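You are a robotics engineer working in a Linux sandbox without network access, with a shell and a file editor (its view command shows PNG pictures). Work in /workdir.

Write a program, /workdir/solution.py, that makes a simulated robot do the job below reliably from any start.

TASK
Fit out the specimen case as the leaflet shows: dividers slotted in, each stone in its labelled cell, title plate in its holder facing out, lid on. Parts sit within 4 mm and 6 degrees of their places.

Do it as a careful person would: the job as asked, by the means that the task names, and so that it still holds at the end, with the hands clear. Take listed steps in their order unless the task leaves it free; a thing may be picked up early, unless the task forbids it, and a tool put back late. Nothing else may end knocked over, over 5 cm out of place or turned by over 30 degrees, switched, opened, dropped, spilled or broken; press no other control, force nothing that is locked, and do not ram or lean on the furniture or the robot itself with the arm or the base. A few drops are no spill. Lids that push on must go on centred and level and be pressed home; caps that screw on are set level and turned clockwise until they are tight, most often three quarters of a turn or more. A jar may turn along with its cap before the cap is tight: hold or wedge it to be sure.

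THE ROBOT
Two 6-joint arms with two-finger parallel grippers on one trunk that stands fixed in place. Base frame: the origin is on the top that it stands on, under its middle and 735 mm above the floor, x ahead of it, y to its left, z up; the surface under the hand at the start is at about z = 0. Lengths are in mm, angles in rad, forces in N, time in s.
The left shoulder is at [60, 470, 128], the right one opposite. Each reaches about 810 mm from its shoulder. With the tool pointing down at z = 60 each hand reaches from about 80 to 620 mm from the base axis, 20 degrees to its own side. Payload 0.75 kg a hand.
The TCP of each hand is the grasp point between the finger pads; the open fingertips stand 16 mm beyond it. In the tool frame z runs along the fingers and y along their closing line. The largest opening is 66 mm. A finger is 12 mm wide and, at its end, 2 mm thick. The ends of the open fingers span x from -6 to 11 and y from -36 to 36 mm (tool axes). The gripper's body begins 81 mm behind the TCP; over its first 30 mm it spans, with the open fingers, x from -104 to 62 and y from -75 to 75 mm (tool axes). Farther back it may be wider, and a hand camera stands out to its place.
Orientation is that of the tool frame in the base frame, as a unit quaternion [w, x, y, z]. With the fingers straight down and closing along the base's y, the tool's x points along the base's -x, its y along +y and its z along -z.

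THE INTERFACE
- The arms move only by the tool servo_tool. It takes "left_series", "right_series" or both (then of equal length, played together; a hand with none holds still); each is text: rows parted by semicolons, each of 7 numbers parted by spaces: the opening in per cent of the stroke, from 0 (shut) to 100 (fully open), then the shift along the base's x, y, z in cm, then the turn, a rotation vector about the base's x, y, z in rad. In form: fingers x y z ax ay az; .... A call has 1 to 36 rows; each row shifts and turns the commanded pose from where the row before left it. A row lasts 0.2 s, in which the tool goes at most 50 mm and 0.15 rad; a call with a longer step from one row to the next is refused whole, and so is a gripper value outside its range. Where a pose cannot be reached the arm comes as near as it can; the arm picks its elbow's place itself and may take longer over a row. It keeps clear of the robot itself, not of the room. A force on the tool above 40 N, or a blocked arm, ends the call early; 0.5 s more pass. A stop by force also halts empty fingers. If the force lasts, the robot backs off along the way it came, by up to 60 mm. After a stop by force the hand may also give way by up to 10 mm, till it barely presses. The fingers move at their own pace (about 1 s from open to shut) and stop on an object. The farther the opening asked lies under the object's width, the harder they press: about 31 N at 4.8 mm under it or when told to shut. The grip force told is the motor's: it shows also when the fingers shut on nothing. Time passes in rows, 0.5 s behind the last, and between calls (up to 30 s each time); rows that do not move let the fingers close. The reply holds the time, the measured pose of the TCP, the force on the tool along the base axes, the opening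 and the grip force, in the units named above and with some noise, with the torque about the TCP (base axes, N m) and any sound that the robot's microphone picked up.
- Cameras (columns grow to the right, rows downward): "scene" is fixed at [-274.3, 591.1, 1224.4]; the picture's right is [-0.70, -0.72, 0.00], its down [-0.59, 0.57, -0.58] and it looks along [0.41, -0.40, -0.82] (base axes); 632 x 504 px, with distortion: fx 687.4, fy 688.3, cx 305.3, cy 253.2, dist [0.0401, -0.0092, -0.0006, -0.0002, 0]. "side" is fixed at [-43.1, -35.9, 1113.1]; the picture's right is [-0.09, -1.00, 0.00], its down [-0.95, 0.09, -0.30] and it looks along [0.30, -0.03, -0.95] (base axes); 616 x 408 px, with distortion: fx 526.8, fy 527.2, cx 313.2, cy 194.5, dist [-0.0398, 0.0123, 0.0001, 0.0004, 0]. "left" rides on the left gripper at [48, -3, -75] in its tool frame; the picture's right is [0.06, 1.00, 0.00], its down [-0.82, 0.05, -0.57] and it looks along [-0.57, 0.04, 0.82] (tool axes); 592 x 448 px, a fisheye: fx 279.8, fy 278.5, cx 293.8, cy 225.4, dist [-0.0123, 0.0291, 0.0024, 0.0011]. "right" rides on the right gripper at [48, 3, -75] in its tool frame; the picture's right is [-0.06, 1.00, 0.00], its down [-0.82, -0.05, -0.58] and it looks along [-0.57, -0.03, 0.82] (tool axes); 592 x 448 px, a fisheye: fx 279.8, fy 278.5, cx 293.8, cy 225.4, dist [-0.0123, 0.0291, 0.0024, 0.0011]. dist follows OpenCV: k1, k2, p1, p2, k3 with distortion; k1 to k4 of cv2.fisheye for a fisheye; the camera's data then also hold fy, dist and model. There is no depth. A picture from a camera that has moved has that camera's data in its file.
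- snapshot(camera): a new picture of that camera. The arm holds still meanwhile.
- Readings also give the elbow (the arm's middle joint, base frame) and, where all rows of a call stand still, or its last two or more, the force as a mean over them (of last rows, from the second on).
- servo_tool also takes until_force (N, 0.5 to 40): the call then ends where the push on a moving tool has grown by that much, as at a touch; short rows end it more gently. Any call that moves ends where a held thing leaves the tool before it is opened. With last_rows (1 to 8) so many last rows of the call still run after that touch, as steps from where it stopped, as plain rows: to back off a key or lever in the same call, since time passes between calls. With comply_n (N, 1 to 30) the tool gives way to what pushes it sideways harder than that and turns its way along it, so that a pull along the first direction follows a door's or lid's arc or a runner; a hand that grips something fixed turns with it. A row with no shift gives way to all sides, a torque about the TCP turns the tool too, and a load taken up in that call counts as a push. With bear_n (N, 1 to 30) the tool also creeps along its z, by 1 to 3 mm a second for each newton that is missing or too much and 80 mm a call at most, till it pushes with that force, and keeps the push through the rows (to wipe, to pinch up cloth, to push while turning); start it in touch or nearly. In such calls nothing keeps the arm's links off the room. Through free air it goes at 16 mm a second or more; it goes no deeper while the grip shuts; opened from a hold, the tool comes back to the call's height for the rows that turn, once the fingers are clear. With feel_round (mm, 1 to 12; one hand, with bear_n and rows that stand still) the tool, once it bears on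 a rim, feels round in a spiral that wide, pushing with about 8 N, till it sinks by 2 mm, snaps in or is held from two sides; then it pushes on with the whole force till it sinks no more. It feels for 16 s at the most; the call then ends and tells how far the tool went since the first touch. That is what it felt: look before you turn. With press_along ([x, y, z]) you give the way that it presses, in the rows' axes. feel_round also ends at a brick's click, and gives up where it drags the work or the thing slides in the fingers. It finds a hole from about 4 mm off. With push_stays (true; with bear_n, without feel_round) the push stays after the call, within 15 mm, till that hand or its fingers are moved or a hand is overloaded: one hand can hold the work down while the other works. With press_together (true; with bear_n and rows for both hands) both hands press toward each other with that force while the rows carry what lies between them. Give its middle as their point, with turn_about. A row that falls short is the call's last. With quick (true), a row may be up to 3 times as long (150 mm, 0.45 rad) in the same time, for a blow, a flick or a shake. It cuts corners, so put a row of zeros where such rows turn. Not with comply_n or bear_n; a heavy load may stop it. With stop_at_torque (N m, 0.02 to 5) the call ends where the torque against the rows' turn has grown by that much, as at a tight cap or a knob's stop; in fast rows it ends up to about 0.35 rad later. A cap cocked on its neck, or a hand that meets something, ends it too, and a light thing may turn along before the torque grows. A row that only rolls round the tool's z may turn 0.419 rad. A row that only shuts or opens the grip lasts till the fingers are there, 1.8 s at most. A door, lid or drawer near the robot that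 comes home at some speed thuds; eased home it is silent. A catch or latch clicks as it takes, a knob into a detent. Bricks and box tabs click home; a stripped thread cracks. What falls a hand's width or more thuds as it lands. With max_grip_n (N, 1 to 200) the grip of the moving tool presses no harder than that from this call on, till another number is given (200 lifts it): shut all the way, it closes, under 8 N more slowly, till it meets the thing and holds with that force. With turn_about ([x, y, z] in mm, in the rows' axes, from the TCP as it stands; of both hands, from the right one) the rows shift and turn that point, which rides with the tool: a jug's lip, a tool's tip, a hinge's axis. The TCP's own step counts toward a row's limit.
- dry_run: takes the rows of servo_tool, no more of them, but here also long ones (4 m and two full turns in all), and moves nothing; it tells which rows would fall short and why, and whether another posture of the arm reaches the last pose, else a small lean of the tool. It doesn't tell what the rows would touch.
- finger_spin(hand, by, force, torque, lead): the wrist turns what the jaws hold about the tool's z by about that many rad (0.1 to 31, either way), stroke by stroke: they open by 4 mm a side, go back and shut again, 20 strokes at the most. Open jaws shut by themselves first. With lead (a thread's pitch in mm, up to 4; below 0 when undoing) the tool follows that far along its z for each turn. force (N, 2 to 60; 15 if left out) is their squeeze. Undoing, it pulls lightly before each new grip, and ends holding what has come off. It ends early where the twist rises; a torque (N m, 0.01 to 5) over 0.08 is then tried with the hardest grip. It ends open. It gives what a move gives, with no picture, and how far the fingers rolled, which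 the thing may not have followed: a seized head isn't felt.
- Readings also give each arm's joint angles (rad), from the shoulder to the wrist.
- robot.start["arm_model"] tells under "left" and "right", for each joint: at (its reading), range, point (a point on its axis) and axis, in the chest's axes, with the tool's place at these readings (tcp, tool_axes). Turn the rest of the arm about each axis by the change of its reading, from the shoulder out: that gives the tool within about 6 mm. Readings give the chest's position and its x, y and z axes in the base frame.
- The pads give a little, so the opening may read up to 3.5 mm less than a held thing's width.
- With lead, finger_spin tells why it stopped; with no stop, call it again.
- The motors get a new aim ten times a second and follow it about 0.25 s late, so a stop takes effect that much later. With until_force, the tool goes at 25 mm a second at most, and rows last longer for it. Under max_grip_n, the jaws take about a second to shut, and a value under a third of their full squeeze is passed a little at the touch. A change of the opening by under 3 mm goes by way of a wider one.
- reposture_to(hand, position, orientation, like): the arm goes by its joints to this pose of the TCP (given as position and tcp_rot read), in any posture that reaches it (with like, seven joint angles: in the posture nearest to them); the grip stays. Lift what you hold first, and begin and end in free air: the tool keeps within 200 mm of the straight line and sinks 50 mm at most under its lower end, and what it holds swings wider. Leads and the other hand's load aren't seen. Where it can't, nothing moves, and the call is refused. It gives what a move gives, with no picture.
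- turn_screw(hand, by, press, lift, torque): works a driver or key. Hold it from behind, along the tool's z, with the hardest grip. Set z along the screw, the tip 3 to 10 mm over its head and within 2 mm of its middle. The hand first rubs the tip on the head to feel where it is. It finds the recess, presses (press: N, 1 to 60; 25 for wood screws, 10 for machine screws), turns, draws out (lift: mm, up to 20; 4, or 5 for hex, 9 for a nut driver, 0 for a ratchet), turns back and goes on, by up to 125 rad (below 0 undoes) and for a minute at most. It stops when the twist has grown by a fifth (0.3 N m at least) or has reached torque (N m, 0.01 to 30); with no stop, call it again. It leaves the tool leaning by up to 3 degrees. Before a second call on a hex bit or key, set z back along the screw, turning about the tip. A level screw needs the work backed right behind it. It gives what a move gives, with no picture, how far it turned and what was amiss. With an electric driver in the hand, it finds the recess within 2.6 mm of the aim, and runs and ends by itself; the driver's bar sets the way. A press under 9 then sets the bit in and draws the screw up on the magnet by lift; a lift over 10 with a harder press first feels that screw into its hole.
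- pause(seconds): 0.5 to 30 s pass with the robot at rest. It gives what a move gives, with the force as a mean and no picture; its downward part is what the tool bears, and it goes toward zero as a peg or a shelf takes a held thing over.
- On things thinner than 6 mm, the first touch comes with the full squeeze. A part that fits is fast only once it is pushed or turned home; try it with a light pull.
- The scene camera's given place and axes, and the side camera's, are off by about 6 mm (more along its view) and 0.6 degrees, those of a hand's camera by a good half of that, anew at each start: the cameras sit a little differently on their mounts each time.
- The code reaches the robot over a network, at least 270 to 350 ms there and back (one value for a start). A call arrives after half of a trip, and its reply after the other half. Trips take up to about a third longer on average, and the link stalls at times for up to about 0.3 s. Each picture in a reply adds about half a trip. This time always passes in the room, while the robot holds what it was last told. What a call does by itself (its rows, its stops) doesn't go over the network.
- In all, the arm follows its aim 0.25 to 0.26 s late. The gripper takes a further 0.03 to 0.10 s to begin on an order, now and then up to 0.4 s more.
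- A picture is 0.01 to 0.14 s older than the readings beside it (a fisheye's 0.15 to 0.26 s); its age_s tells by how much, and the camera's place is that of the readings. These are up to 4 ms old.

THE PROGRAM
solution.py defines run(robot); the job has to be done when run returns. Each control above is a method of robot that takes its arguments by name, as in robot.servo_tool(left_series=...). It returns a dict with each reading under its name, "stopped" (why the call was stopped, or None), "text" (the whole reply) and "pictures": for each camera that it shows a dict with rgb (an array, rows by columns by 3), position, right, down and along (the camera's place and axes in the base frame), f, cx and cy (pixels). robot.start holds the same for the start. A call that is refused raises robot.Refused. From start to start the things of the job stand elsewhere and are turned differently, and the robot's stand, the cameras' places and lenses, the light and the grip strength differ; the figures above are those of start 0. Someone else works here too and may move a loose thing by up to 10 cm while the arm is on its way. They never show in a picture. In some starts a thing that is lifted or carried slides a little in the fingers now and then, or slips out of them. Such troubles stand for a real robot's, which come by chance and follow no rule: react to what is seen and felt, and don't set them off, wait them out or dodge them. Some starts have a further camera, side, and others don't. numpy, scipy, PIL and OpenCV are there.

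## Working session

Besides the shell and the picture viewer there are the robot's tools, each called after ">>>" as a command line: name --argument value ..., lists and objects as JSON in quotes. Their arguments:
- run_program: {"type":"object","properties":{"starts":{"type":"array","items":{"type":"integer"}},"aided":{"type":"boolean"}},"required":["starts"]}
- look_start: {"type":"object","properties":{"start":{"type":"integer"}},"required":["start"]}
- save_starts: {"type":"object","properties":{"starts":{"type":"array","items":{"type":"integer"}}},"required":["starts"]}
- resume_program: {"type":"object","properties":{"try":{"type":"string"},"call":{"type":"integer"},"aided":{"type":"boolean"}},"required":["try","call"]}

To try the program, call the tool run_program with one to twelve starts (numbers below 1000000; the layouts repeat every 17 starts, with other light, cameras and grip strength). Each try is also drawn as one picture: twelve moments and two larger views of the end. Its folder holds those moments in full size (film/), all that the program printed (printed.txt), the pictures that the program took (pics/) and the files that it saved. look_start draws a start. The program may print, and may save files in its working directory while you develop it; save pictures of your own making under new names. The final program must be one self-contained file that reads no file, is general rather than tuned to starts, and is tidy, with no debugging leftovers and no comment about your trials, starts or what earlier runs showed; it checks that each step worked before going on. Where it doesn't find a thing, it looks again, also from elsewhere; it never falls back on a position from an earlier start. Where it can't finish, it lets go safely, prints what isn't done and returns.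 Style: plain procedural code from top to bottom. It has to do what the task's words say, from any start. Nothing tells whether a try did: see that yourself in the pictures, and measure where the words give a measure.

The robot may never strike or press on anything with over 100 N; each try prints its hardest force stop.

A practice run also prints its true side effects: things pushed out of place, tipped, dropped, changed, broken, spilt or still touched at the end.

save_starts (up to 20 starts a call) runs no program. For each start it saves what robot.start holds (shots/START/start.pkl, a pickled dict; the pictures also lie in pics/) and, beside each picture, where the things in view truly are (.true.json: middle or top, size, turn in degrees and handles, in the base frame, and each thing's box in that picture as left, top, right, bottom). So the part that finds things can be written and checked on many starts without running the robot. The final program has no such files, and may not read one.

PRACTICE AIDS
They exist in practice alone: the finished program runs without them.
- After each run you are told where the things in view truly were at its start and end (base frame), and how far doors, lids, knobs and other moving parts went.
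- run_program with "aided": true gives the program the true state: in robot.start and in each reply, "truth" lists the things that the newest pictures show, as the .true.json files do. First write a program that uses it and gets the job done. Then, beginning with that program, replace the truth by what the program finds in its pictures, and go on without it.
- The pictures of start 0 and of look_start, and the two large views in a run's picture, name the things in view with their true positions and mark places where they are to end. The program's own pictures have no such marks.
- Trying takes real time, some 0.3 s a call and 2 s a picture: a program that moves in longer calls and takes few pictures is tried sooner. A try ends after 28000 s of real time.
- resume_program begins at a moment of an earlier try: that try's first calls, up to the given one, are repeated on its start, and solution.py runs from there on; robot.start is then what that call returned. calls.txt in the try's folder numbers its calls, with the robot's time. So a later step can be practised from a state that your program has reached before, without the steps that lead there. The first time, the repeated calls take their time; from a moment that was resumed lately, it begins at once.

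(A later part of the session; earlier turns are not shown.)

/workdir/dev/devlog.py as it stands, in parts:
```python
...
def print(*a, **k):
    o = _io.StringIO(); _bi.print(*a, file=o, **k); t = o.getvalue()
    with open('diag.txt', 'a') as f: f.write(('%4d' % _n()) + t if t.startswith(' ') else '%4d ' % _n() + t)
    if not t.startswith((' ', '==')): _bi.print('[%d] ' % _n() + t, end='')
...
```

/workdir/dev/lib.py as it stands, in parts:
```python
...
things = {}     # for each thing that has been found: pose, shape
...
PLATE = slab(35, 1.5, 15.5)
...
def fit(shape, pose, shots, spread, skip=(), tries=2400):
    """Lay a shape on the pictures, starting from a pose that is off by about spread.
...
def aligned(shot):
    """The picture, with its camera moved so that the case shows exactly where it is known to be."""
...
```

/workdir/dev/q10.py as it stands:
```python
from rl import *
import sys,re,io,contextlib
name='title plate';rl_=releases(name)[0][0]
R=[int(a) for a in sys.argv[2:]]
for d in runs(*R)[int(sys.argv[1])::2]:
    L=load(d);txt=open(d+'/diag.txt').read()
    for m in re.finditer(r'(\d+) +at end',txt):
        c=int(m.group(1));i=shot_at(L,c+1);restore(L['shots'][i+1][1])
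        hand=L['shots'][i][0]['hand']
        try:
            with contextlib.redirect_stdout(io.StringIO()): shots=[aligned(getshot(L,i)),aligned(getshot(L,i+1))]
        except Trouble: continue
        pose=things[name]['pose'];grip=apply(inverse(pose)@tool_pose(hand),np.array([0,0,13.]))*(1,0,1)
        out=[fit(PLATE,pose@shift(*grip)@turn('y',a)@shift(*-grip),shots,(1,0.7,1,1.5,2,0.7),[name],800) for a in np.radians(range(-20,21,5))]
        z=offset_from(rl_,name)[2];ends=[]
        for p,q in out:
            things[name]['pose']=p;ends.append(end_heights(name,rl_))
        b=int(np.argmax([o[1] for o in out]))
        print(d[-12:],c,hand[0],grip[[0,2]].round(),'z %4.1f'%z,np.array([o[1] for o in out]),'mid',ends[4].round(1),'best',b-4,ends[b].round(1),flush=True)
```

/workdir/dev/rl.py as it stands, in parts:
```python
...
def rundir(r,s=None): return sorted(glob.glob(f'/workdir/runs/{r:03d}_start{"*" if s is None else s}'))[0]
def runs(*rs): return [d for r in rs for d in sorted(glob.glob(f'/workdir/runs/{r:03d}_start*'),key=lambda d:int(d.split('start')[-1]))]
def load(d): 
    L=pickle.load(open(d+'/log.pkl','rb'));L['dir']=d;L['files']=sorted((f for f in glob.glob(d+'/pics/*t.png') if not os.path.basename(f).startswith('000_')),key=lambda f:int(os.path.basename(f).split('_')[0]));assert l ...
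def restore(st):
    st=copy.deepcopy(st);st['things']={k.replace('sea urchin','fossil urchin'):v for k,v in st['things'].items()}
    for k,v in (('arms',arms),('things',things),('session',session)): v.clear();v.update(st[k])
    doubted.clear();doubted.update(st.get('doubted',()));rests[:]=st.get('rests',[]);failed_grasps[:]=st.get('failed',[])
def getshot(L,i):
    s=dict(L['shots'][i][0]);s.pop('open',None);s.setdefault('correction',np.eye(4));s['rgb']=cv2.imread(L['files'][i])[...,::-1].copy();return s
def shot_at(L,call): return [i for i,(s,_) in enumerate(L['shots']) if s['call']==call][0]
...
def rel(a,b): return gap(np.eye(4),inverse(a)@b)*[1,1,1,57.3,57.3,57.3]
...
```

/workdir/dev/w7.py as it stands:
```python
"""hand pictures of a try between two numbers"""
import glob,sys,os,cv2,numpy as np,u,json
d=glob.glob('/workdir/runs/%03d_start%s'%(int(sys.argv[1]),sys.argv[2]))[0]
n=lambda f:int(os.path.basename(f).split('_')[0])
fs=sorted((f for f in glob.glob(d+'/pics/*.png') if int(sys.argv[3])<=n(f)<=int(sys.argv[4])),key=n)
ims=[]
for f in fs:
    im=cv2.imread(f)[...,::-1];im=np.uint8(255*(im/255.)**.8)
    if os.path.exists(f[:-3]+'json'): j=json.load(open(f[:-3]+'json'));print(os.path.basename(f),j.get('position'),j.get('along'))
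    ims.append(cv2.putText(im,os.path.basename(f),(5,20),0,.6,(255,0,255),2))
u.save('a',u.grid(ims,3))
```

```bash
cd /workdir/dev; export OMP_NUM_THREADS=1; (timeout 280 python q10.py 0 17 18 19 > o1.txt 2>&1 &) ; timeout 280 python q10.py 1 17 18 19 > o2.txt 2>&1; sleep 3; cat o1.txt o2.txt | cut -c10-; cat q1.py
```

```text
110 427 r [-2. 14.] z -2.6 [0.6  0.5  0.58 0.71 0.77 0.75 0.62 0.6  0.5 ] mid [-1.8 -3. ] best 0 [-1.8 -3. ]
112 432 l [ 4. 11.] z  0.1 [0.62 0.6  0.61 0.64 0.55 0.59 0.52 0.6  0.55] mid [ 0.2 -1. ] best -1 [-2.3  1.8]
114 706 l [ 3. 12.] z -0.2 [0.51 0.6  0.5  0.62 0.67 0.55 0.49 0.41 0.42] mid [-0.9 -0. ] best 0 [-0.9 -0. ]
116 460 l [ 4. 12.] z  0.2 [0.58 0.62 0.63 0.69 0.72 0.64 0.58 0.56 0.61] mid [0.9 0.5] best 0 [0.9 0.5]
118 439 l [ 4. 12.] z  0.2 [0.6  0.66 0.6  0.69 0.59 0.61 0.51 0.59 0.58] mid [-0.6 -0.7] best -1 [-2.5  2. ]
120 457 l [ 2. 11.] z -0.4 [0.53 0.55 0.64 0.8  0.7  0.69 0.64 0.49 0.46] mid [-0.6  0.6] best -1 [-3.7  0.6]
122 436 r [ 4. 12.] z  0.1 [0.61 0.56 0.47 0.57 0.59 0.55 0.41 0.43 0.32] mid [-0.9  0.2] best -4 [-11.7  10.9]
124 440 l [ 5. 12.] z  0.1 [0.56 0.58 0.57 0.65 0.68 0.67 0.61 0.48 0.54] mid [ 0.4 -0.3] best 0 [ 0.4 -0.3]
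126 440 l [ 5. 11.] z  0.7 [0.62 0.62 0.66 0.68 0.65 0.68 0.57 0.56 0.45] mid [0.9 0.4] best -1 [-2.1  1.6]
132 452 l [ 4. 12.] z -0.3 [0.61 0.62 0.55 0.65 0.62 0.58 0.46 0.48 0.45] mid [-0.9 -0.2] best -1 [-4.   2.2]
127 606 r [-4. 11.] z  1.9 [0.55 0.57 0.58 0.64 0.79 0.81 0.82 0.79 0.76] mid [ 4.3 -1. ] best 2 [ 7.3 -4.4]
127 619 r [-4. 10.] z -0.5 [0.47 0.53 0.51 0.72 0.8  0.78 0.66 0.58 0.52] mid [-0.2 -0.8] best 0 [-0.2 -0.8]
129 471 l [ 3. 10.] z  0.6 [0.71 0.7  0.69 0.73 0.67 0.58 0.52 0.53 0.46] mid [-0.2  0.4] best -1 [-2.3  3.1]
133 495 l [ 3. 11.] z -0.2 [0.58 0.57 0.61 0.66 0.71 0.7  0.6  0.6  0.52] mid [-0.2  0.1] best 0 [-0.2  0.1]
136 424 r [-5. 13.] z  3.5 [0.48 0.49 0.58 0.61 0.58 0.71 0.67 0.65 0.6 ] mid [3.6 3.6] best 1 [ 7.5 -1.2]
136 440 r [-4. 11.] z  0.7 [0.59 0.53 0.54 0.59 0.62 0.54 0.61 0.58 0.56] mid [ 0.3 -0. ] best 0 [ 0.3 -0. ]
142 413 r [-1. 12.] z  0.2 [0.5  0.57 0.49 0.57 0.66 0.63 0.53 0.51 0.48] mid [0.8 1. ] best 0 [0.8 1. ]
111 469 l [ 4. 11.] z  0.6 [0.54 0.56 0.52 0.64 0.65 0.63 0.53 0.48 0.43] mid [1. 0.] best 0 [1. 0.]
113 431 l [ 3. 11.] z  0.2 [0.66 0.61 0.5  0.66 0.65 0.6  0.53 0.52 0.5 ] mid [-0.2  0.2] best -4 [-11.3  10.5]
115 478 l [ 3. 12.] z -0.1 [0.63 0.55 0.61 0.71 0.64 0.6  0.52 0.48 0.48] mid [-1.  0.] best -1 [-3.8  1.8]
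117 444 r [-4. 11.] z -0.5 [0.49 0.5  0.48 0.66 0.71 0.7  0.63 0.58 0.51] mid [-0.8 -1.5] best 0 [-0.8 -1.5]
119 457 r [-4. 11.] z  0.3 [0.65 0.6  0.61 0.68 0.68 0.51 0.49 0.47 0.53] mid [-0.5  0.1] best -1 [-1.1  2.9]
121 420 l [ 4. 14.] z  0.6 [0.59 0.6  0.62 0.67 0.62 0.62 0.57 0.6  0.48] mid [0.8 0.9] best -1 [-2.2  3.1]
123 419 l [ 3. 11.] z  0.0 [0.53 0.54 0.63 0.57 0.62 0.54 0.59 0.56 0.45] mid [0.  1.2] best -2 [-6.2  3.9]
125 437 r [-2. 12.] z  0.8 [0.55 0.57 0.47 0.57 0.56 0.43 0.34 0.35 0.27] mid [0.5 0.9] best -1 [0.4 1.9]
131 468 l [-1. 10.] z  0.6 [0.53 0.6  0.6  0.63 0.69 0.59 0.52 0.51 0.53] mid [-0.6  1.1] best 0 [-0.6  1.1]
135 437 l [ 4. 10.] z  0.8 [0.51 0.55 0.54 0.78 0.65 0.67 0.61 0.62 0.59] mid [0.2 0.6] best -1 [-4.2  2.4]
128 438 l [ 3. 11.] z  0.4 [0.64 0.65 0.68 0.74 0.78 0.68 0.62 0.67 0.51] mid [-0.9  0.5] best 0 [-0.9  0.5]
130 471 l [ 3. 10.] z  2.9 [0.59 0.59 0.56 0.54 0.62 0.56 0.62 0.59 0.52] mid [1.7 2.8] best 2 [ 9.1 -1.1]
134 439 r [-1. 11.] z  3.5 [0.43 0.48 0.49 0.54 0.69 0.71 0.71 0.65 0.65] mid [6.2 3. ] best 2 [ 7.6 -3.6]
134 453 r [-3. 11.] z -0.2 [0.41 0.57 0.58 0.6  0.66 0.55 0.59 0.48 0.48] mid [-0.4 -0.2] best 0 [-0.4 -0.2]
139 404 r [ 1. 11.] z  0.0 [0.57 0.55 0.57 0.66 0.69 0.54 0.48 0.45 0.42] mid [-0.1  0.7] best 0 [-0.1  0.7]
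148 518 l [ 3. 11.] z  0.9 [0.66 0.6  0.56 0.75 0.78 0.74 0.67 0.62 0.5 ] mid [-0.3  1.7] best 0 [-0.3  1.7]
from rp import *
np.set_printoptions(precision=1,suppress=True,linewidth=150)
S=setup(27,229);name='title plate'
def prep(k,w):
    s=S[k];h=s['hand'];s['arms'][h]=(s['joints'],w);s.pop('open',None);return s
def aligned(shot):
    open_view(shot)
    pose,q=max((fit(CASE,things['case']['pose']@shift(*o),[shot],(4,4,4,.8,.8,1),['case']) for o in ((0,0,0),(3,0,0),(-3,0,0),(0,3,0),(0,-3,0))),key=lambda f:f[1])
    print('  al',round(q,2),gap(things['case']['pose'],pose)*[1,1,1,57,57,57])
    return shot|{'correction':things['case']['pose']@inverse(pose)}
rel=releases(name)[0][0];D=np.array([1,1,1,57.3,57.3,57.3])
[note(n,in_case(seat(n))) for n in DIVIDERS]
things[name]={'shape':PLATE,'pose':in_case(rel)}
def rep(tag,p,q): 
    things[name]['pose']=p;print(tag,round(q,2),offset_from(rel,name)*D,'ends',end_heights(name,rel))
for own,obs,guess in () and ((548,550,in_case(rel,38)),(557,None,plate_poses(rel,PLATE_WAY)[0]),(559,560,plate_poses(rel,PLATE_WAY)[-1])):
    shots=[aligned(prep(own,2))]
    if obs:
        S[obs]['arms']['right']=(S[own]['joints'],2);shots.append(aligned(prep(obs,66)))
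    rep('guess %d'%own,guess,0)
    for sp in ((1.5,0.7,2,1.5,6,0.7),(4,1.5,5,3,15,1.7)):
        for tip in (0,-.3,.3):
            p,q=fit(PLATE,guess@turn('y',tip),shots,sp,[name]);rep('   %s %.1f'%(sp,tip),p,q)
print('---- hand height')
t0,t1=(tool_pose('right',S[k]['joints']) for k in (557,559))
ih=inverse(t0)@plate_poses(rel,PLATE_WAY)[0];rep('believed at end',t1@ih,0);print('tcp in plate',inverse(ih)[:3,3],inverse(ih)[:3,2])
import q2
arms['right']['joints']=S[559]['joints'];S[560]['arms']['right']=(S[559]['joints'],2)
q2.show('right',[aligned(prep(559,2)),aligned(prep(560,66))],'229')
```

```bash
cd /workdir; grep -n "" runs/029_start130/diag.txt | sed -n '/ 149 /,$p' | cut -d: -f2- | cut -c1-150 | tail -60; echo; sed -n '/ 101 /,/ 116 /p' runs/029_start136/diag.txt | cut -c1-150
```

```text
 173   confirm case 0.83 [ 0.2 -0.7  0.1  0.   0.  -0.1]
 174   led [-0.6 -0.5  0.7 -0.1 -0.  -0.3]
 175   led [-0.1 -0.3  2.6  0.   0.   0.2]
 175   at end [0.7 0.5 0.6 0.  0.  0.2]
 176   aligned 0.81 [ 0.4  0.2  0.2  0.  -0.1  0.1]
 177   aligned 0.84 [-0.5  0.9 -0.1  0.1 -0.1  0. ]
 177   held by left seen by ['left', 'right'] 0.71 [ 0.  -0.  -0.1 -0.  -0.1 -0. ]
 177   ends [-7.   5.8] [  1.   -2.3  -0.6 -10.4  -0.2  -2.7]
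 178 title plate: the title plate does not go into its holder
 182   confirm case 0.85 [-0.1  0.5  0.  -0.  -0.1  0. ]
 184   aligned 0.84 [-0.2  0.3 -0.3  0.1 -0.1 -0.1]
 184   held by left seen by ['left', 'right'] 0.7 [-3.2  0.   1.8  0.3 10.4  0.1]
 190   confirm case 0.81 [-0.   0.1 -0.2  0.1  0.   0. ]
 191   led [-0.   0.6  0.2 -0.   0.2 -0.1]
 192   led [ 0.   0.2  2.7 -0.4 -0.1 -0.1]
 192   at end [ 0.8  1.   0.7 -0.4 -0.1 -0.1]
 193   aligned 0.83 [ 0.3 -0.5  0.2 -0.1 -0.  -0. ]
 194   aligned 0.84 [-0.1 -0.1 -0.2 -0.1 -0.2 -0.1]
 194   held by left seen by ['left', 'right'] 0.69 [-0. -0. -0. -0.  0.  0.]
 194   ends [-11.8  10.8] [  1.1  -3.2  -0.5 -18.7   0.2  -4.7]
 195 title plate: the title plate does not go into its holder
 199   confirm case 0.81 [ 0.2  0.2 -0.  -0.1  0.   0. ]
 201   aligned 0.86 [-0.4  0.   0.2  0.1 -0.2 -0.1]
 201   held by left seen by ['left', 'right'] 0.58 [-1.5  0.  -5.1 -0.   0.1  0.1]
 207   confirm case 0.87 [-0.2 -0.6  0.4  0.  -0.  -0.1]
 208   led [-1.6  1.   1.1  0.   0.2 -0. ]
 209   led [-0.8  0.7 -0.5  0.3  0.1  0.1]
 209   at end [-0.   1.5 -2.5  0.3  0.1  0.1]
 210   aligned 0.85 [ 0.2  0.1 -0.2  0.   0.1  0.1]
 211   aligned 0.87 [-0.1  0.5 -0.4  0.  -0.1 -0. ]
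 211   held by left seen by ['left', 'right'] 0.69 [ 0.  -0.   0.1 -0.   0.  -0. ]
 211   ends [-1.1 -1.6] [-0.3  1.4 -1.3  0.4  0.3 -0.2]
 215   aligned 0.65 [ 0.2  0.3 -0.5 -0.   0.1  0. ]
 215   seat quality 0.56
 215   seat True 17.0 17.1 [-0.6  0.7 17.  -0.2  1.2  0.3]
 215 title plate: the title plate is not seen in its place
 217   aligned 0.71 [ 0.6  0.3 -0.4 -0.   0.   0. ]
 217   seat quality 0.57
 217   seat True 16.4 16.5 [-0.1  0.2 16.4  0.   1.1  0.6]
 219   confirm title plate 0.54 [-0.7  0.1  0.  -0.   0.  -0.1]
 219   title 0.11
 222   confirm title plate 0.59 [-0.3  0.3  0.  -0.   0.  -0.3]
 222   title 0.01
 222   options [(3.0, 'left', 24, False), (3.6, 'right', 24, False)]
 224   confirm title plate 0.55 [ 4.7  1.9 -0.1 -0.   0.  -0.2]
 226   at grasp [-0.  -1.3  0.5 -0.1 -0.1 -0.1]
 227   grip left title plate 3.7 0.0
 228 title plate: the fingers did not close on the title plate
 231   aligned 0.72 [ 0.2 -0.1 -0.3 -0.1  0.  -0.1]
 231   seat quality 0.55
 231   seat True 17.2 17.7 [-0.8  0.5 17.2 -0.7  1.3 -0.2]
 233   confirm title plate 0.51 [-0.7  0.8  0.   0.   0.   0. ]
 233   title 0.12
 235   confirm title plate 0.46 [ 1.8 -0.1 -0.   0.   0.   0.6]
 235   title 0.04
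 235   options [(4.6, 'left', 24, False), (3.2, 'right', 24, False)]
 238   confirm title plate 0.4 [ 0.1 -0.3  0.  -0.  -0.  -0. ]
 238 title plate: the title plate is not where it was
 238 False
 238 == [238] end  (cpu 46)

 101 title plate: trial
 105   confirm case 0.78 [-0.5 -1.1 -0.2  0.1  0.   0.6]
 107   aligned 0.59 [-0.1 -0.9  0.5  0.1 -0.   0.2]
 107   held by right seen by ['right', 'left'] 0.63 [-2.3  0.2 -9.4 -0.  -0.3  0.1]
 110   confirm case 0.81 [-0.2 -0.7  0.1 -0.1  0.1  0.1]
 111   led [-0.3 -1.6  1.8  0.  -0.1  0.2]
 112   led [-0.3  0.9  1.6  0.2  0.1  0.1]
 113   led [ 0.7 -0.3  0.7  0.  -0.2 -0.2]
 114   led [ 0.9  0.4 -4.7 -0.2 -0.1  0.2]
 114   at end [ 1.8  1.2 -6.7 -0.2 -0.1  0.2]
 115   aligned 0.82 [-0.  -0.3  0.2 -0.  -0.1  0. ]
 116   aligned 0.59 [-0.2 -0.4  0.3  0.2  0.  -0.1]
```

```bash
cd /workdir; cat runs/029_start130/printed.txt | tail -20; cd dev; cat w6.py; python w7.py 29 130 207 218; ls /workdir/v/a.png
```

```text
[101] title plate: the title plate does not go into its holder
[117] title plate: trial
[134] title plate: trial
[150] title plate: trial
[164] title plate: the title plate does not go into its holder
[178] title plate: the title plate does not go into its holder
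[195] title plate: the title plate does not go into its holder
[215] title plate: the title plate is not seen in its place
[228] title plate: the fingers did not close on the title plate
[238] title plate: the title plate is not where it was
[238] False
"""plate seat picture of each try (4th last), turned upright"""
import glob,sys,os,cv2,numpy as np,u
ims=[]
for d in sorted(glob.glob('/workdir/runs/%03d_start*'%int(sys.argv[1]))):
    fs=sorted((f for f in glob.glob(d+'/pics/*t.png')),key=lambda f:int(os.path.basename(f).split('_')[0]))
    f=fs[-4]
    im=cv2.imread(f)[...,::-1];im=np.uint8(255*(im/255.)**.6)[30:190,170:420][::-1,::-1]
    im=cv2.resize(im,None,fx=2.5,fy=2.5,interpolation=cv2.INTER_CUBIC)
    ims.append(cv2.putText(im,d.split('_')[-1]+' '+os.path.basename(f),(5,20),0,.6,(255,0,255),2))
u.save('a',u.grid(ims,3))
208_left.png [262.3, 101.4, 159.5] [0.2493, -0.589, -0.7687]
211_left.png [266.8, 89.7, 147.5] [0.2557, -0.4818, -0.8381]
212_right.png [437.7, -92.3, 182.5] [-0.6659, 0.7082, -0.2347]
218_left.png [265.5, 72.9, 200.9] [0.2807, -0.3063, -0.9096]
/workdir/v/a.png
```

View /workdir/v/a.png

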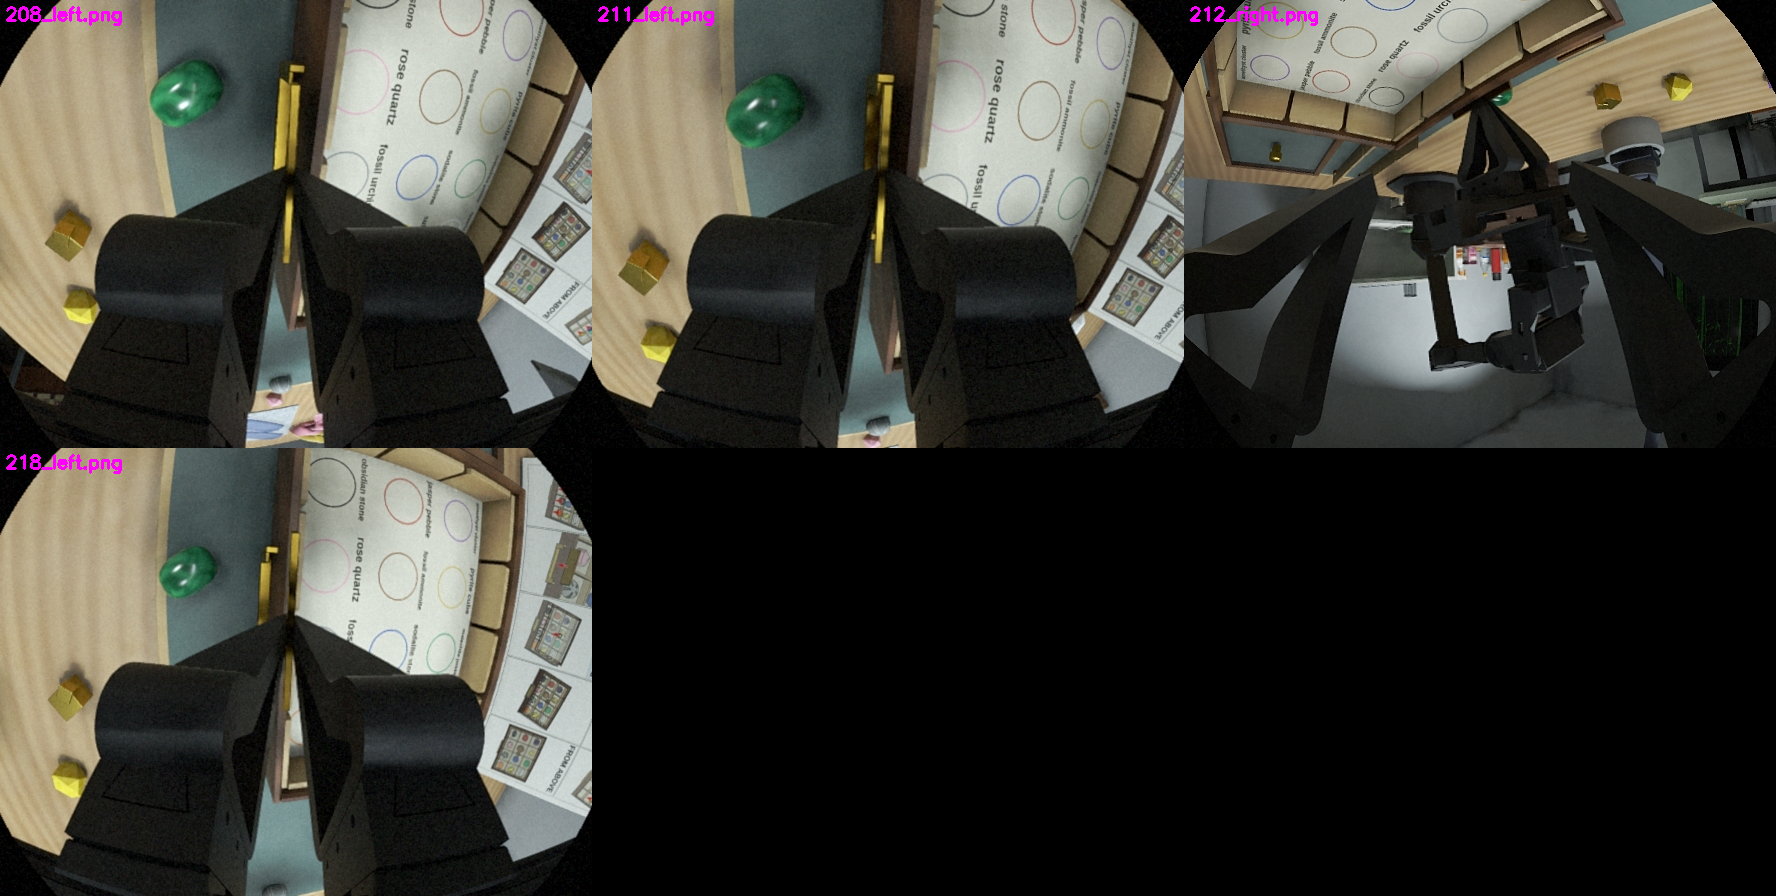

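```bash
cd /workdir; sed -n '205,225p' runs/029_start130/calls.txt | cut -c1-200; ls runs/029_start130/pics | tail -22; cd dev; python - <<'E'
from rl import *
L=load(rundir(29,130))
for c in range(205,220):
    n,k,r=L['calls'][c-1];print(c,n,np.array(r.get('left_position',0)),r.get('left_gripper_width'),r.get('left_grip_force'),r.get('stopped'))
E
python w7.py 29 130 214 226
```

```text
205 540.3 s servo_tool
206 542.0 s servo_tool
207 542.4 s snapshot
208 546.0 s servo_tool
209 550.4 s servo_tool
210 550.7 s snapshot
211 551.2 s snapshot
212 553.5 s servo_tool
213 556.1 s servo_tool
214 562.1 s servo_tool
215 562.5 s snapshot
216 565.0 s servo_tool
217 565.3 s snapshot
218 568.0 s servo_tool
219 568.4 s snapshot
220 574.9 s servo_tool
221 579.7 s servo_tool
222 580.0 s snapshot
223 586.5 s servo_tool
224 586.8 s snapshot
225 589.2 s servo_tool
248_left.json
248_left.png
249_right.json
249_right.png
253_left.json
253_left.png
255_left.json
255_left.png
258_left.json
258_left.png
261_left.json
261_left.png
263_left.json
263_left.png
271_left.json
271_left.png
273_left.json
273_left.png
275_left.json
275_left.png
278_right.json
278_right.png
205 servo_tool [285.8  43.8  96.2] 1.9 32.6 None
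206 servo_tool [285.3  45.1  93.7] 1.9 32.9 None
207 snapshot 0 None None None
208 servo_tool [288.2  45.9  84.8] 1.9 33.1 None
209 servo_tool [289.1  43.8  74.7] 1.9 33.3 None
210 snapshot 0 None None None
211 snapshot 0 None None None
212 servo_tool [289.6  43.3  74.5] 7.7 0.0 None
213 servo_tool [290.   41.  100.9] 7.7 0.0 None
214 servo_tool [282.3  55.5 114.9] 66.0 0.1 None
215 snapshot 0 None None None
216 servo_tool [282.3  58.1 110.1] 66.0 0.1 None
217 snapshot 0 None None None
218 servo_tool [272.8  56.1 123.3] 66.0 0.1 None
219 snapshot 0 None None None
218_left.png [265.5, 72.9, 200.9] [0.2807, -0.3063, -0.9096]
220_right.png [438.6, -92.1, 181.4] [-0.6675, 0.7063, -0.2361]
226_left.png [263.0, 98.4, 160.2] [0.2466, -0.5831, -0.7741]
```

View /workdir/v/a.png

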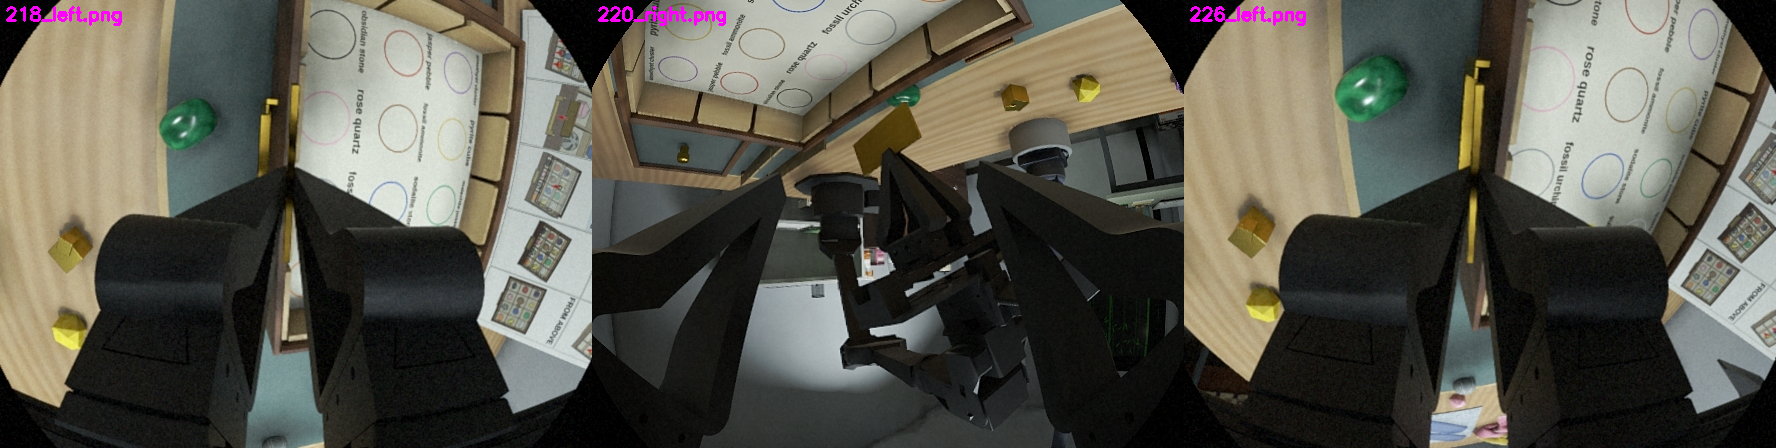

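```bash
cd /workdir/dev; python w7.py 29 130 244 262
```

```text
245_left.png [259.0, 67.0, 175.8] [0.2861, -0.2849, -0.9149]
248_left.png [262.6, 54.8, 159.3] [0.2862, -0.1605, -0.9446]
249_right.png [439.2, -93.6, 183.1] [-0.669, 0.7059, -0.2329]
253_left.png [202.9, 50.2, 157.1] [0.899, 0.0621, -0.4334]
255_left.png [203.2, 51.7, 152.9] [0.8933, 0.0711, -0.4437]
258_left.png [187.7, 50.8, 151.9] [0.9577, 0.0665, -0.28]
261_left.png [312.8, 71.3, 197.6] [0.1138, 0.2183, -0.9692]
```

View /workdir/v/a.png

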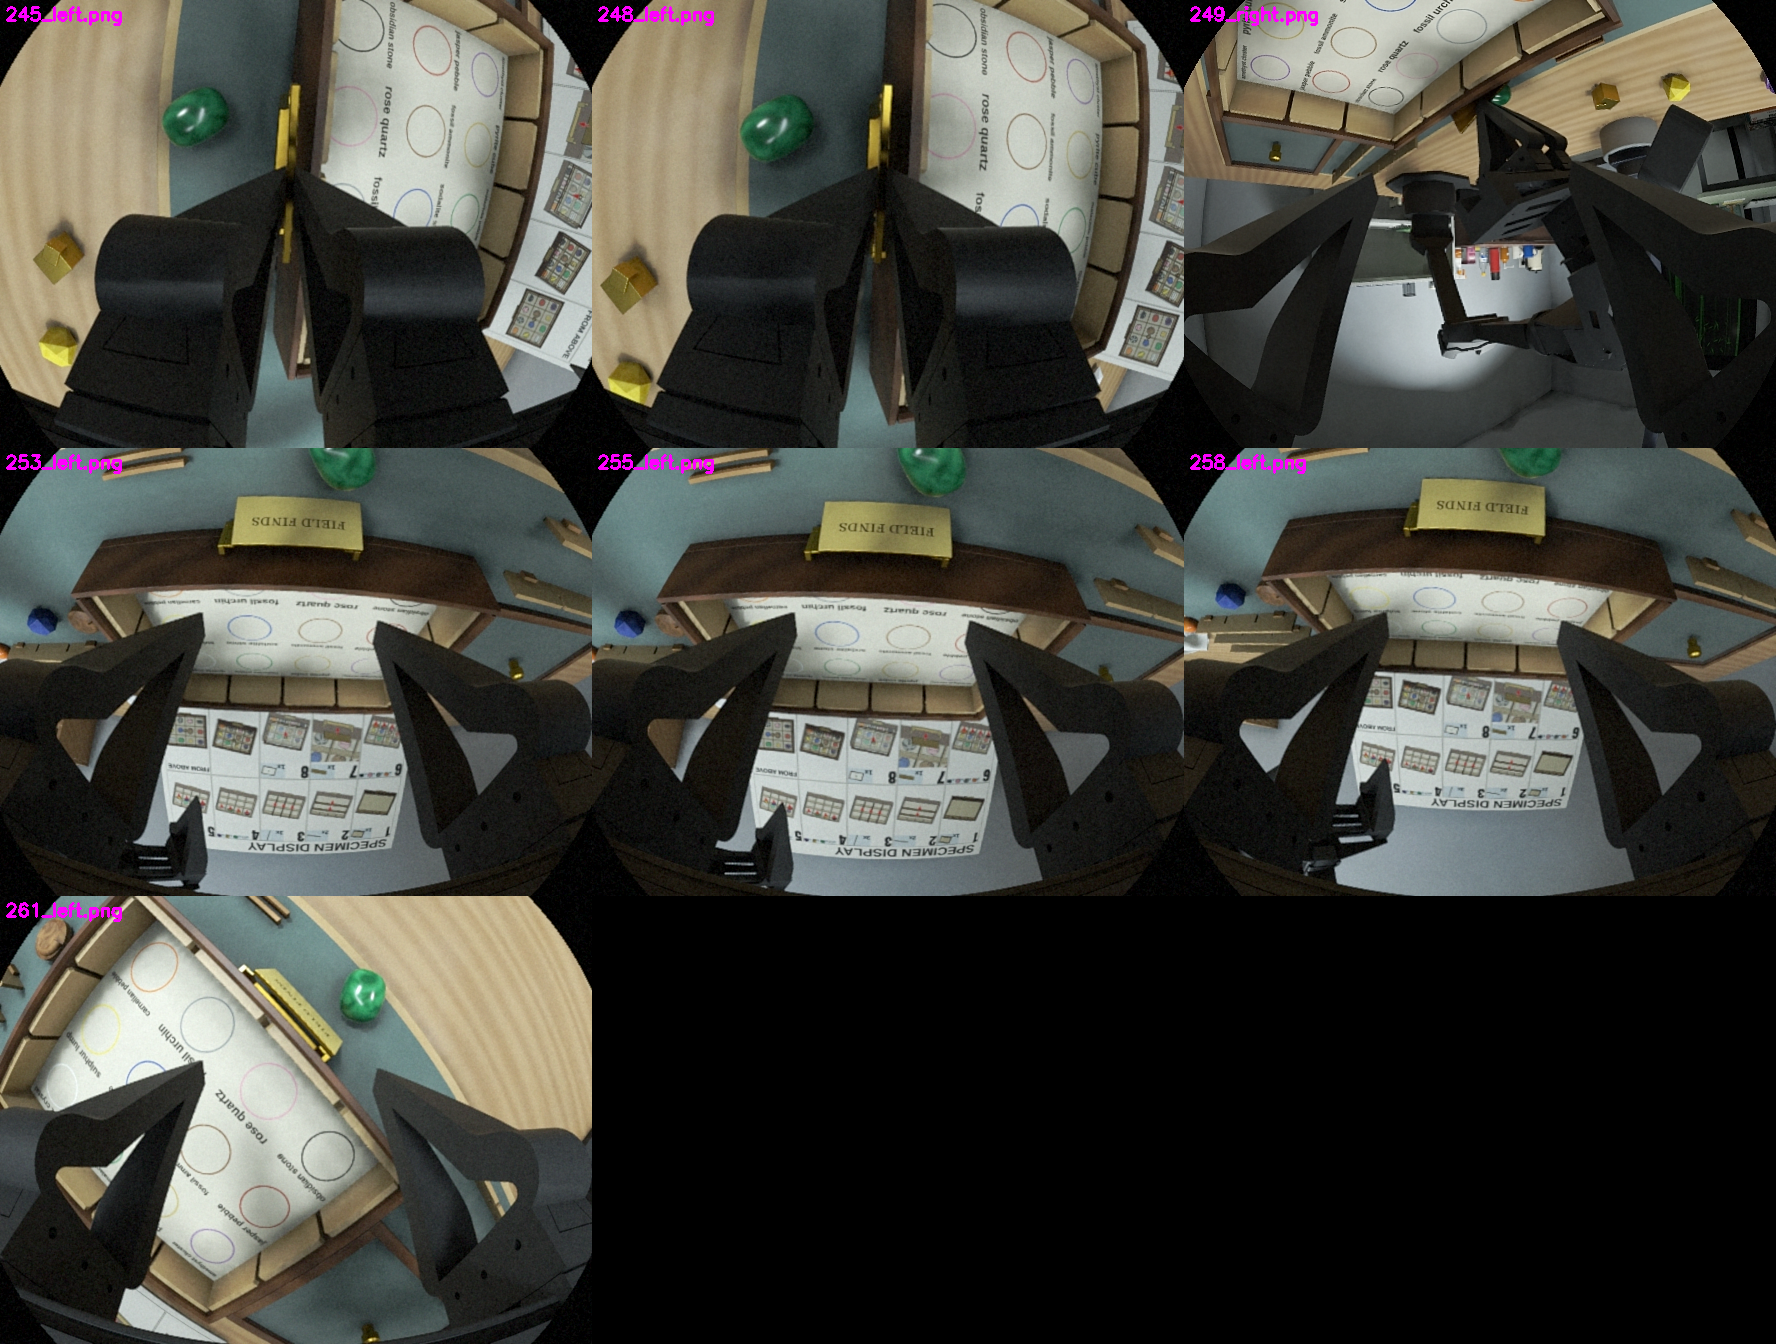

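```bash
cd /workdir; for r in 017 018 019 028 029; do for d in runs/${r}_start*; do [ -f $d/diag.txt ] && python - $d <<'E'
import sys,re
t=open(sys.argv[1]+'/diag.txt').read().splitlines()
out=[]
for i,l in enumerate(t):
    if 'at end' in l:
        for j in range(i,max(i-12,0),-1):
            if 'held by' in t[j]: out.append(re.sub(r'\s+',' ',t[j].split(']',1)[1]));break
print(sys.argv[1][-12:],' |'.join(out))
E
done; done
```

```text
017_start110  0.71 [-1.8 0.4 -1.6 1.4 4.8 0.1]
017_start111  0.68 [ 0.5 0.2 -0.6 -0.3 -2.6 0.4]
017_start112  0.81 [-0.1 -0.2 0.5 0.3 0.9 0.5]
017_start113  0.74 [0.6 0. 0.3 0.3 0.3 0.7]
017_start114  0.79 [-0.3 -0.2 0.5 -0.1 0.2 -0.1]
017_start115  0.72 [ 1.1 -0.1 -0.7 -0.1 0.7 -0.4]
017_start116  0.83 [-0.4 -0.2 0.7 0.4 0.7 -0.1]
017_start117  0.68 [ 1.2 -0.2 -0.1 -0.2 -0.5 -0.1]
017_start118  0.76 [-0.3 0.2 0.8 0.1 0.4 0. ]
017_start119  0.73 [-0.4 0.1 0.1 -0.2 0.9 -0.6]
018_start120  0.74 [-0.9 -0. -0.2 -0.3 0.5 0.4]
018_start121  0.65 [ 0.1 0.2 -1.6 0.6 -3.3 0.1]
018_start122  0.67 [-1.5 -0.1 0.4 -0.1 0.4 -0.3]
018_start123  0.75 [ 0.7 -0.2 0.2 0. 0.5 0.8]
018_start124  0.8 [-1.2 -0.3 -0.1 -0.1 0.7 -0.2]
018_start125  0.67 [ 0.4 -0.4 -0. 1.1 0.4 -1.2]
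018_start126  0.74 [-0.5 -0.2 0.3 -0.3 -0.9 -0. ]
018_start131  0.71 [ 2.3 0.4 0.6 -0.2 0.1 0.4]
018_start132  0.79 [-0.3 -0.2 0.3 -0.1 0.4 -0. ]
018_start135  0.7 [-0.3 0.5 0.6 0.5 0.4 0.3]
019_start127  0.63 [ 0.2 -0.2 -0.6 0.1 0.1 -0.2] | 0.7 [-0.4 0. 1.1 -0. 2. 1. ]
019_start128  0.77 [0.2 0.1 0.1 0.1 0.3 0.7]
019_start129  0.75 [-0.2 -0. 0.4 -0.2 0.8 -0.1]
019_start130  0.72 [ 0.2 -0. 0.7 0.2 -1.4 -0. ]
019_start133  0.73 [-0.4 -0.2 0.5 0.3 0.4 0.5]
019_start134  0.65 [-0.7 0.1 0.2 -0.4 0.2 -0.1] | 0.71 [ 0.9 -0.1 1.9 1.5 -1.6 1.2]
019_start136  0.62 [ 0.8 -0.2 -0.2 0.3 -0.8 -0. ] | 0.62 [-0.9 -0.1 -1.6 -0.1 3.3 0.1]
019_start139  0.71 [ 0.6 0.3 0.1 -0.5 0.3 -0.5]
019_start142  0.68 [-1.4 -0.5 -0.4 0.2 -0.4 0.3]
019_start148  0.75 [-1.1 0. 0.7 -0. 1.8 -0.1]
029_start117  0.6 [ 1.3 0.1 -0.1 0.4 -0.1 0.1] | 0.66 [ 4. -0.4 4. -0.2 -19.7 0.4] | 0.65 [-0.7 0. 1. -0.3 -2.1 0.2] | 0.7 [ 0.3 -1. -0.1 -1.5 -1.2 -0.5] | 0.68 [-0.9 -0.3 0.8 0.4 0.2 -0.4] | 0.57 [ 0.1 -0.1 1.8 0.2 0.9 0. ] | 0.62 [ 0.3 -0.4 0.8 0.6 -0.9 -0.3]
029_start127  0.67 [-0.8 0.3 0.1 -0.2 0.1 -0.2] | 0.79 [-0.8 0.5 -0.7 0.5 0.5 0.4] | 0.61 [-0. -0.2 1.4 0.4 1.5 -0.2] | 0.67 [-0.6 0.2 0.7 1.8 1.1 -0.4] | 0.64 [-0.1 0. 0.6 1.8 0.6 -0. ]
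029_start130  0.72 [-0.3 0.1 -1.7 -0.3 0.6 -0.3] | 0.76 [-0.7 -0.2 0.4 0. -0.2 -0. ] | 0.76 [-0.6 0.2 1.1 -0.1 1.8 0.2] | 0.74 [-0.1 0.4 0.2 -0.2 0.9 -0. ] | 0.77 [-0.7 -0.1 0. -0.1 0.7 0. ] | 0.75 [-2.8 -0.1 2.2 -0. 14.7 -0.4] | 0.7 [-3.2 0. 1.8 0.3 10.4 0.1] | 0.58 [-1.5 0. -5.1 -0. 0.1 0.1]
029_start132  0.74 [-0.2 -0. -3.8 -1.4 -6.4 0.5] | 0.76 [-1.3 -0.1 3.7 2. 5.4 1.1] | 0.73 [-0.4 -0.5 1.2 -0.2 0.3 -0.7] | 0.68 [-1.2 -0.2 0.8 -0.2 0.5 0.4]
029_start134  0.7 [-0.1 -0. 0.1 -0.3 -0.2 -0.1] | 0.71 [ 0.1 -0.4 0.6 0.3 -3.3 -0. ] | 0.69 [-1.2 -0.7 0.7 0.5 -0.2 -0.2] | 0.68 [-0.5 0.4 0.2 1.8 -0.4 -0.6]
029_start135  0.69 [ 1.3 0.4 0.3 0.4 -2.1 0.3] | 0.7 [ 0.7 -0.5 0. -0.6 -0.3 0.2] | 0.71 [-1. -0.5 1. -0.2 0.4 -0.2] | 0.74 [ 0. 0.2 -0.1 -0.6 -0.5 0.4]
029_start136  0.68 [-0.7 -0.1 0.4 0.2 -1.2 -0. ] | 0.63 [-2.3 0.2 -9.4 -0. -0.3 0.1] | 0.69 [ 1.6 -0.3 7.8 -0. -0.4 0.1] | 0.67 [-0.2 -0.3 -0.4 -0.2 -1.4 -0. ]
029_start229  0.66 [ 0.2 -0.1 0.6 0.2 -0.3 0. ] | 0.72 [-0.2 -0.3 0.2 -0.4 -2.8 -0.2] | 0.7 [ 0.7 -0.2 0.4 0. -4.3 -0.5] | 0.7 [-0.8 0.2 -1.7 -0.2 -0.9 0.1]
```

```bash
cd /workdir/dev; export OMP_NUM_THREADS=1; cat > q11.py <<'E'
from rl import *
import sys,re,io,contextlib
name='title plate'
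R=[int(a) for a in sys.argv[2:]]
for d in runs(*R)[int(sys.argv[1])::2]:
    L=load(d);t=open(d+'/diag.txt').read().splitlines()
    for i,l in enumerate(t):
        if 'at end' not in l: continue
        j=[j for j in range(i,max(i-14,0),-1) if 'held by' in t[j]][0];c=int(t[j].split()[0])
        k=shot_at(L,c);restore(L['shots'][k][1])
        with contextlib.redirect_stdout(io.StringIO()): side=aligned(getshot(L,k))
        own=getshot(L,k-1);hand=own['hand']
        pose=things[name]['pose'];o=[]
        for sp in ((2,.4,2,.5,3,.5),(2,.4,1.2,.5,3,.5)):
            for m in (1,2.5):
                p,q=fit(PLATE,pose,[own,side],np.multiply(sp,m),[name]);r=rel(pose,p);o.append('%.2f %s'%(q,r[[0,2,4]].round(1)))
        print(d[-3:],c,' | '.join('%-24s'%a for a in o),flush=True)
E
(timeout 280 python q11.py 0 29 > o1.txt 2>&1 &) ; timeout 280 python q11.py 1 29 > o2.txt 2>&1; sleep 3; cat o1.txt o2.txt
```

```text
117 89 0.60 [ 1.3 -0.1 -0.1]    | 0.64 [ 1.2 -0.2  0. ]    | 0.60 [ 1.3 -0.1 -0.2]    | 0.64 [ 1.2 -0.2  0. ]   
117 108 0.45 [ 0.5 -1.4  0.8]    | 0.66 [  4.    4.  -19.8] | 0.43 [ 1.7 -1.5  0.3]    | 0.57 [  2.8   2.5 -17.2]
117 123 0.65 [-0.7  1.  -2.1]    | 0.66 [-0.7  1.  -2.2]    | 0.65 [-0.7  1.  -2.1]    | 0.66 [-0.7  1.  -2.2]   
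117 139 0.64 [-1.   1.1 -1.8]    | 0.70 [ 0.3 -0.1 -1.2]    | 0.60 [ 0.8  0.9 -2.3]    | 0.70 [ 0.3 -0.1 -1.2]   
117 156 0.68 [-0.9  0.8  0.2]    | 0.68 [-0.9  0.9  0.2]    | 0.68 [-0.9  0.7  0.3]    | 0.68 [-0.9  0.9  0.2]   
117 175 0.57 [0.1 1.8 0.9]       | 0.60 [0.2 1.9 0.8]       | 0.59 [0.1 1.7 0.9]       | 0.61 [-0.   1.9  0.1]   
117 194 0.62 [ 0.3  0.8 -0.9]    | 0.65 [ 0.2  0.3 -0.1]    | 0.62 [ 0.3  0.7 -0.9]    | 0.65 [ 0.2  0.3 -0.1]   
130 90 0.72 [-0.3 -1.7  0.6]    | 0.68 [-2.   0.8  4.4]    | 0.70 [-0.4 -1.   0.8]    | 0.68 [-2.   0.8  4.4]   
130 107 0.76 [-0.7  0.4 -0.2]    | 0.77 [ 0.5  0.8 -0.2]    | 0.77 [-0.7  0.4 -0.2]    | 0.76 [-0.1  0.3 -1.7]   
130 123 0.76 [-0.6  1.1  1.8]    | 0.77 [-0.6  1.1  1.9]    | 0.76 [-0.6  1.   1.8]    | 0.77 [-0.6  1.1  1.9]   
130 140 0.74 [-0.1  0.2  0.9]    | 0.74 [-0.2 -0.1  0.8]    | 0.74 [-0.1  0.2  0.9]    | 0.74 [-0.2 -0.1  0.8]   
130 156 0.77 [-0.7  0.   0.7]    | 0.77 [-0.7  0.   0.8]    | 0.77 [-0.7  0.   0.7]    | 0.77 [-0.7  0.   0.8]   
130 170 0.62 [-1.9 -3.8  0.4]    | 0.75 [-2.8  2.2 14.8]    | 0.53 [-0.1 -0.5 -1.1]    | 0.73 [-1.8  2.  14.5]   
130 184 0.62 [-2.4  0.3  6.1]    | 0.70 [-3.2  1.8 10.4]    | 0.61 [-2.4  0.3  6.3]    | 0.70 [-3.2  1.8 10.4]   
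130 201 0.58 [-1.5 -5.1  0.1]    | 0.60 [-2.4 -5.3 -0.2]    | 0.50 [-2.   0.8  3.3]    | 0.76 [-3.1  2.2 18.8]   
134 91 0.70 [-0.1  0.1 -0.2]    | 0.70 [-0.1  0.  -0.1]    | 0.70 [-0.1  0.1 -0.2]    | 0.70 [-0.1  0.  -0.1]   
134 110 0.71 [ 0.1  0.6 -3.3]    | 0.70 [ 0.1  0.7 -3.4]    | 0.70 [ 0.1  0.6 -3.3]    | 0.70 [ 0.1  0.7 -3.4]   
134 129 0.69 [-1.2  0.7 -0.2]    | 0.70 [-1.1  0.7 -0.2]    | 0.69 [-1.2  0.6 -0.2]    | 0.70 [-1.1  0.7 -0.2]   
134 148 0.62 [-0.6  0.1 -0.1]    | 0.68 [-0.5  0.2 -0.4]    | 0.62 [-0.6  0.1 -0.1]    | 0.68 [-0.5  0.2 -0.4]   
136 90 0.68 [-0.7  0.4 -1.2]    | 0.71 [-0.4  0.2 -0.2]    | 0.69 [-0.4  0.2 -0.2]    | 0.71 [-0.4  0.2 -0.2]   
136 107 0.59 [-1.9 -2.3  1.5]    | 0.63 [-2.3 -9.4 -0.3]    | 0.56 [-0.7 -0.7  0.7]    | 0.60 [-3.5 -5.1  5.2]   
136 123 0.69 [ 1.6  7.8 -0.4]    | 0.67 [ 1.7  8.1 -0.5]    | 0.38 [ 1.9 -0.8 -2.3]    | 0.68 [ 1.6  8.  -0.5]   
136 139 0.67 [-0.2 -0.4 -1.4]    | 0.67 [-0.5  0.5 -1.9]    | 0.67 [-0.1 -0.3 -1.4]    | 0.67 [-0.5  0.4 -1.9]   
127 89 0.67 [-0.8  0.1  0.1]    | 0.65 [-2.8 -3.5  5.3]    | 0.67 [-0.8  0.1  0.1]    | 0.72 [-1.6 -2.2  4.9]   
127 108 0.79 [-0.8 -0.7  0.5]    | 0.76 [-0.8 -0.7  0.4]    | 0.79 [-0.8 -0.7  0.5]    | 0.79 [-0.8 -0.8  0.5]   
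127 127 0.61 [-0.   1.4  1.5]    | 0.60 [-0.4  1.6  0.3]    | 0.60 [-0.4  1.6  0.4]    | 0.60 [-0.4  1.6  0.3]   
127 144 0.61 [-0.5  0.9  0.8]    | 0.67 [-0.6  0.7  1.1]    | 0.61 [-0.5  0.9  0.8]    | 0.67 [-0.6  0.7  1.1]   
127 158 0.59 [-0.6  1.2  0. ]    | 0.64 [-0.1  0.6  0.6]    | 0.59 [-0.6  1.2  0.1]    | 0.65 [-0.1  0.6  0.6]   
132 90 0.68 [-1.1 -1.7 -1.1]    | 0.74 [-0.2 -3.8 -6.4]    | 0.67 [-1.2 -1.5 -0.9]    | 0.70 [-2.5  0.7  0.6]   
132 107 0.50 [ 0.3  1.4 -0.3]    | 0.76 [-1.3  3.7  5.5]    | 0.48 [ 0.3  0.8 -0.3]    | 0.76 [-1.3  3.7  5.4]   
132 124 0.73 [-0.4  1.2  0.3]    | 0.58 [-2.4  3.2  4. ]    | 0.73 [-0.3  1.1  0.2]    | 0.73 [-0.5  1.5  0.7]   
132 142 0.68 [-1.2  0.8  0.5]    | 0.68 [-1.3  0.9  0.5]    | 0.68 [-1.2  0.7  0.5]    | 0.68 [-1.3  0.9  0.5]   
135 93 0.69 [ 1.3  0.3 -2.1]    | 0.71 [ 1.2  0.7 -1.8]    | 0.69 [ 1.3  0.2 -2.1]    | 0.71 [ 1.2  0.7 -1.8]   
135 111 0.70 [ 0.7  0.  -0.3]    | 0.72 [ 0.6 -0.6  0. ]    | 0.72 [ 0.6 -0.4  0. ]    | 0.72 [ 0.6 -0.6  0. ]   
135 128 0.71 [-1.   1.   0.4]    | 0.74 [-0.9 -0.3  0.6]    | 0.73 [-0.9 -0.3  0.6]    | 0.74 [-0.9 -0.3  0.6]   
135 142 0.74 [ 0.  -0.1 -0.5]    | 0.74 [ 0.  -0.1 -0.5]    | 0.74 [ 0.  -0.1 -0.5]    | 0.74 [ 0.  -0.2 -0.5]   
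229 90 0.66 [ 0.2  0.6 -0.3]    | 0.66 [ 0.2  0.7 -0.3]    | 0.66 [ 0.2  0.4 -0.3]    | 0.66 [ 0.2  0.6 -0.3]   
229 107 0.72 [-0.2  0.2 -2.8]    | 0.72 [-0.2  0.1 -2.9]    | 0.72 [-0.2  0.2 -2.8]    | 0.72 [-0.2  0.1 -2.8]   
229 126 0.70 [ 0.7  0.4 -4.3]    | 0.70 [ 0.7  0.4 -4.3]    | 0.70 [ 0.7  0.4 -4.3]    | 0.70 [ 0.7  0.4 -4.3]   
229 143 0.70 [-0.8 -1.7 -0.9]    | 0.70 [-0.8 -1.8 -0.7]    | 0.70 [-0.7 -1.6 -1. ]    | 0.70 [-0.8 -1.8 -0.7]   
```

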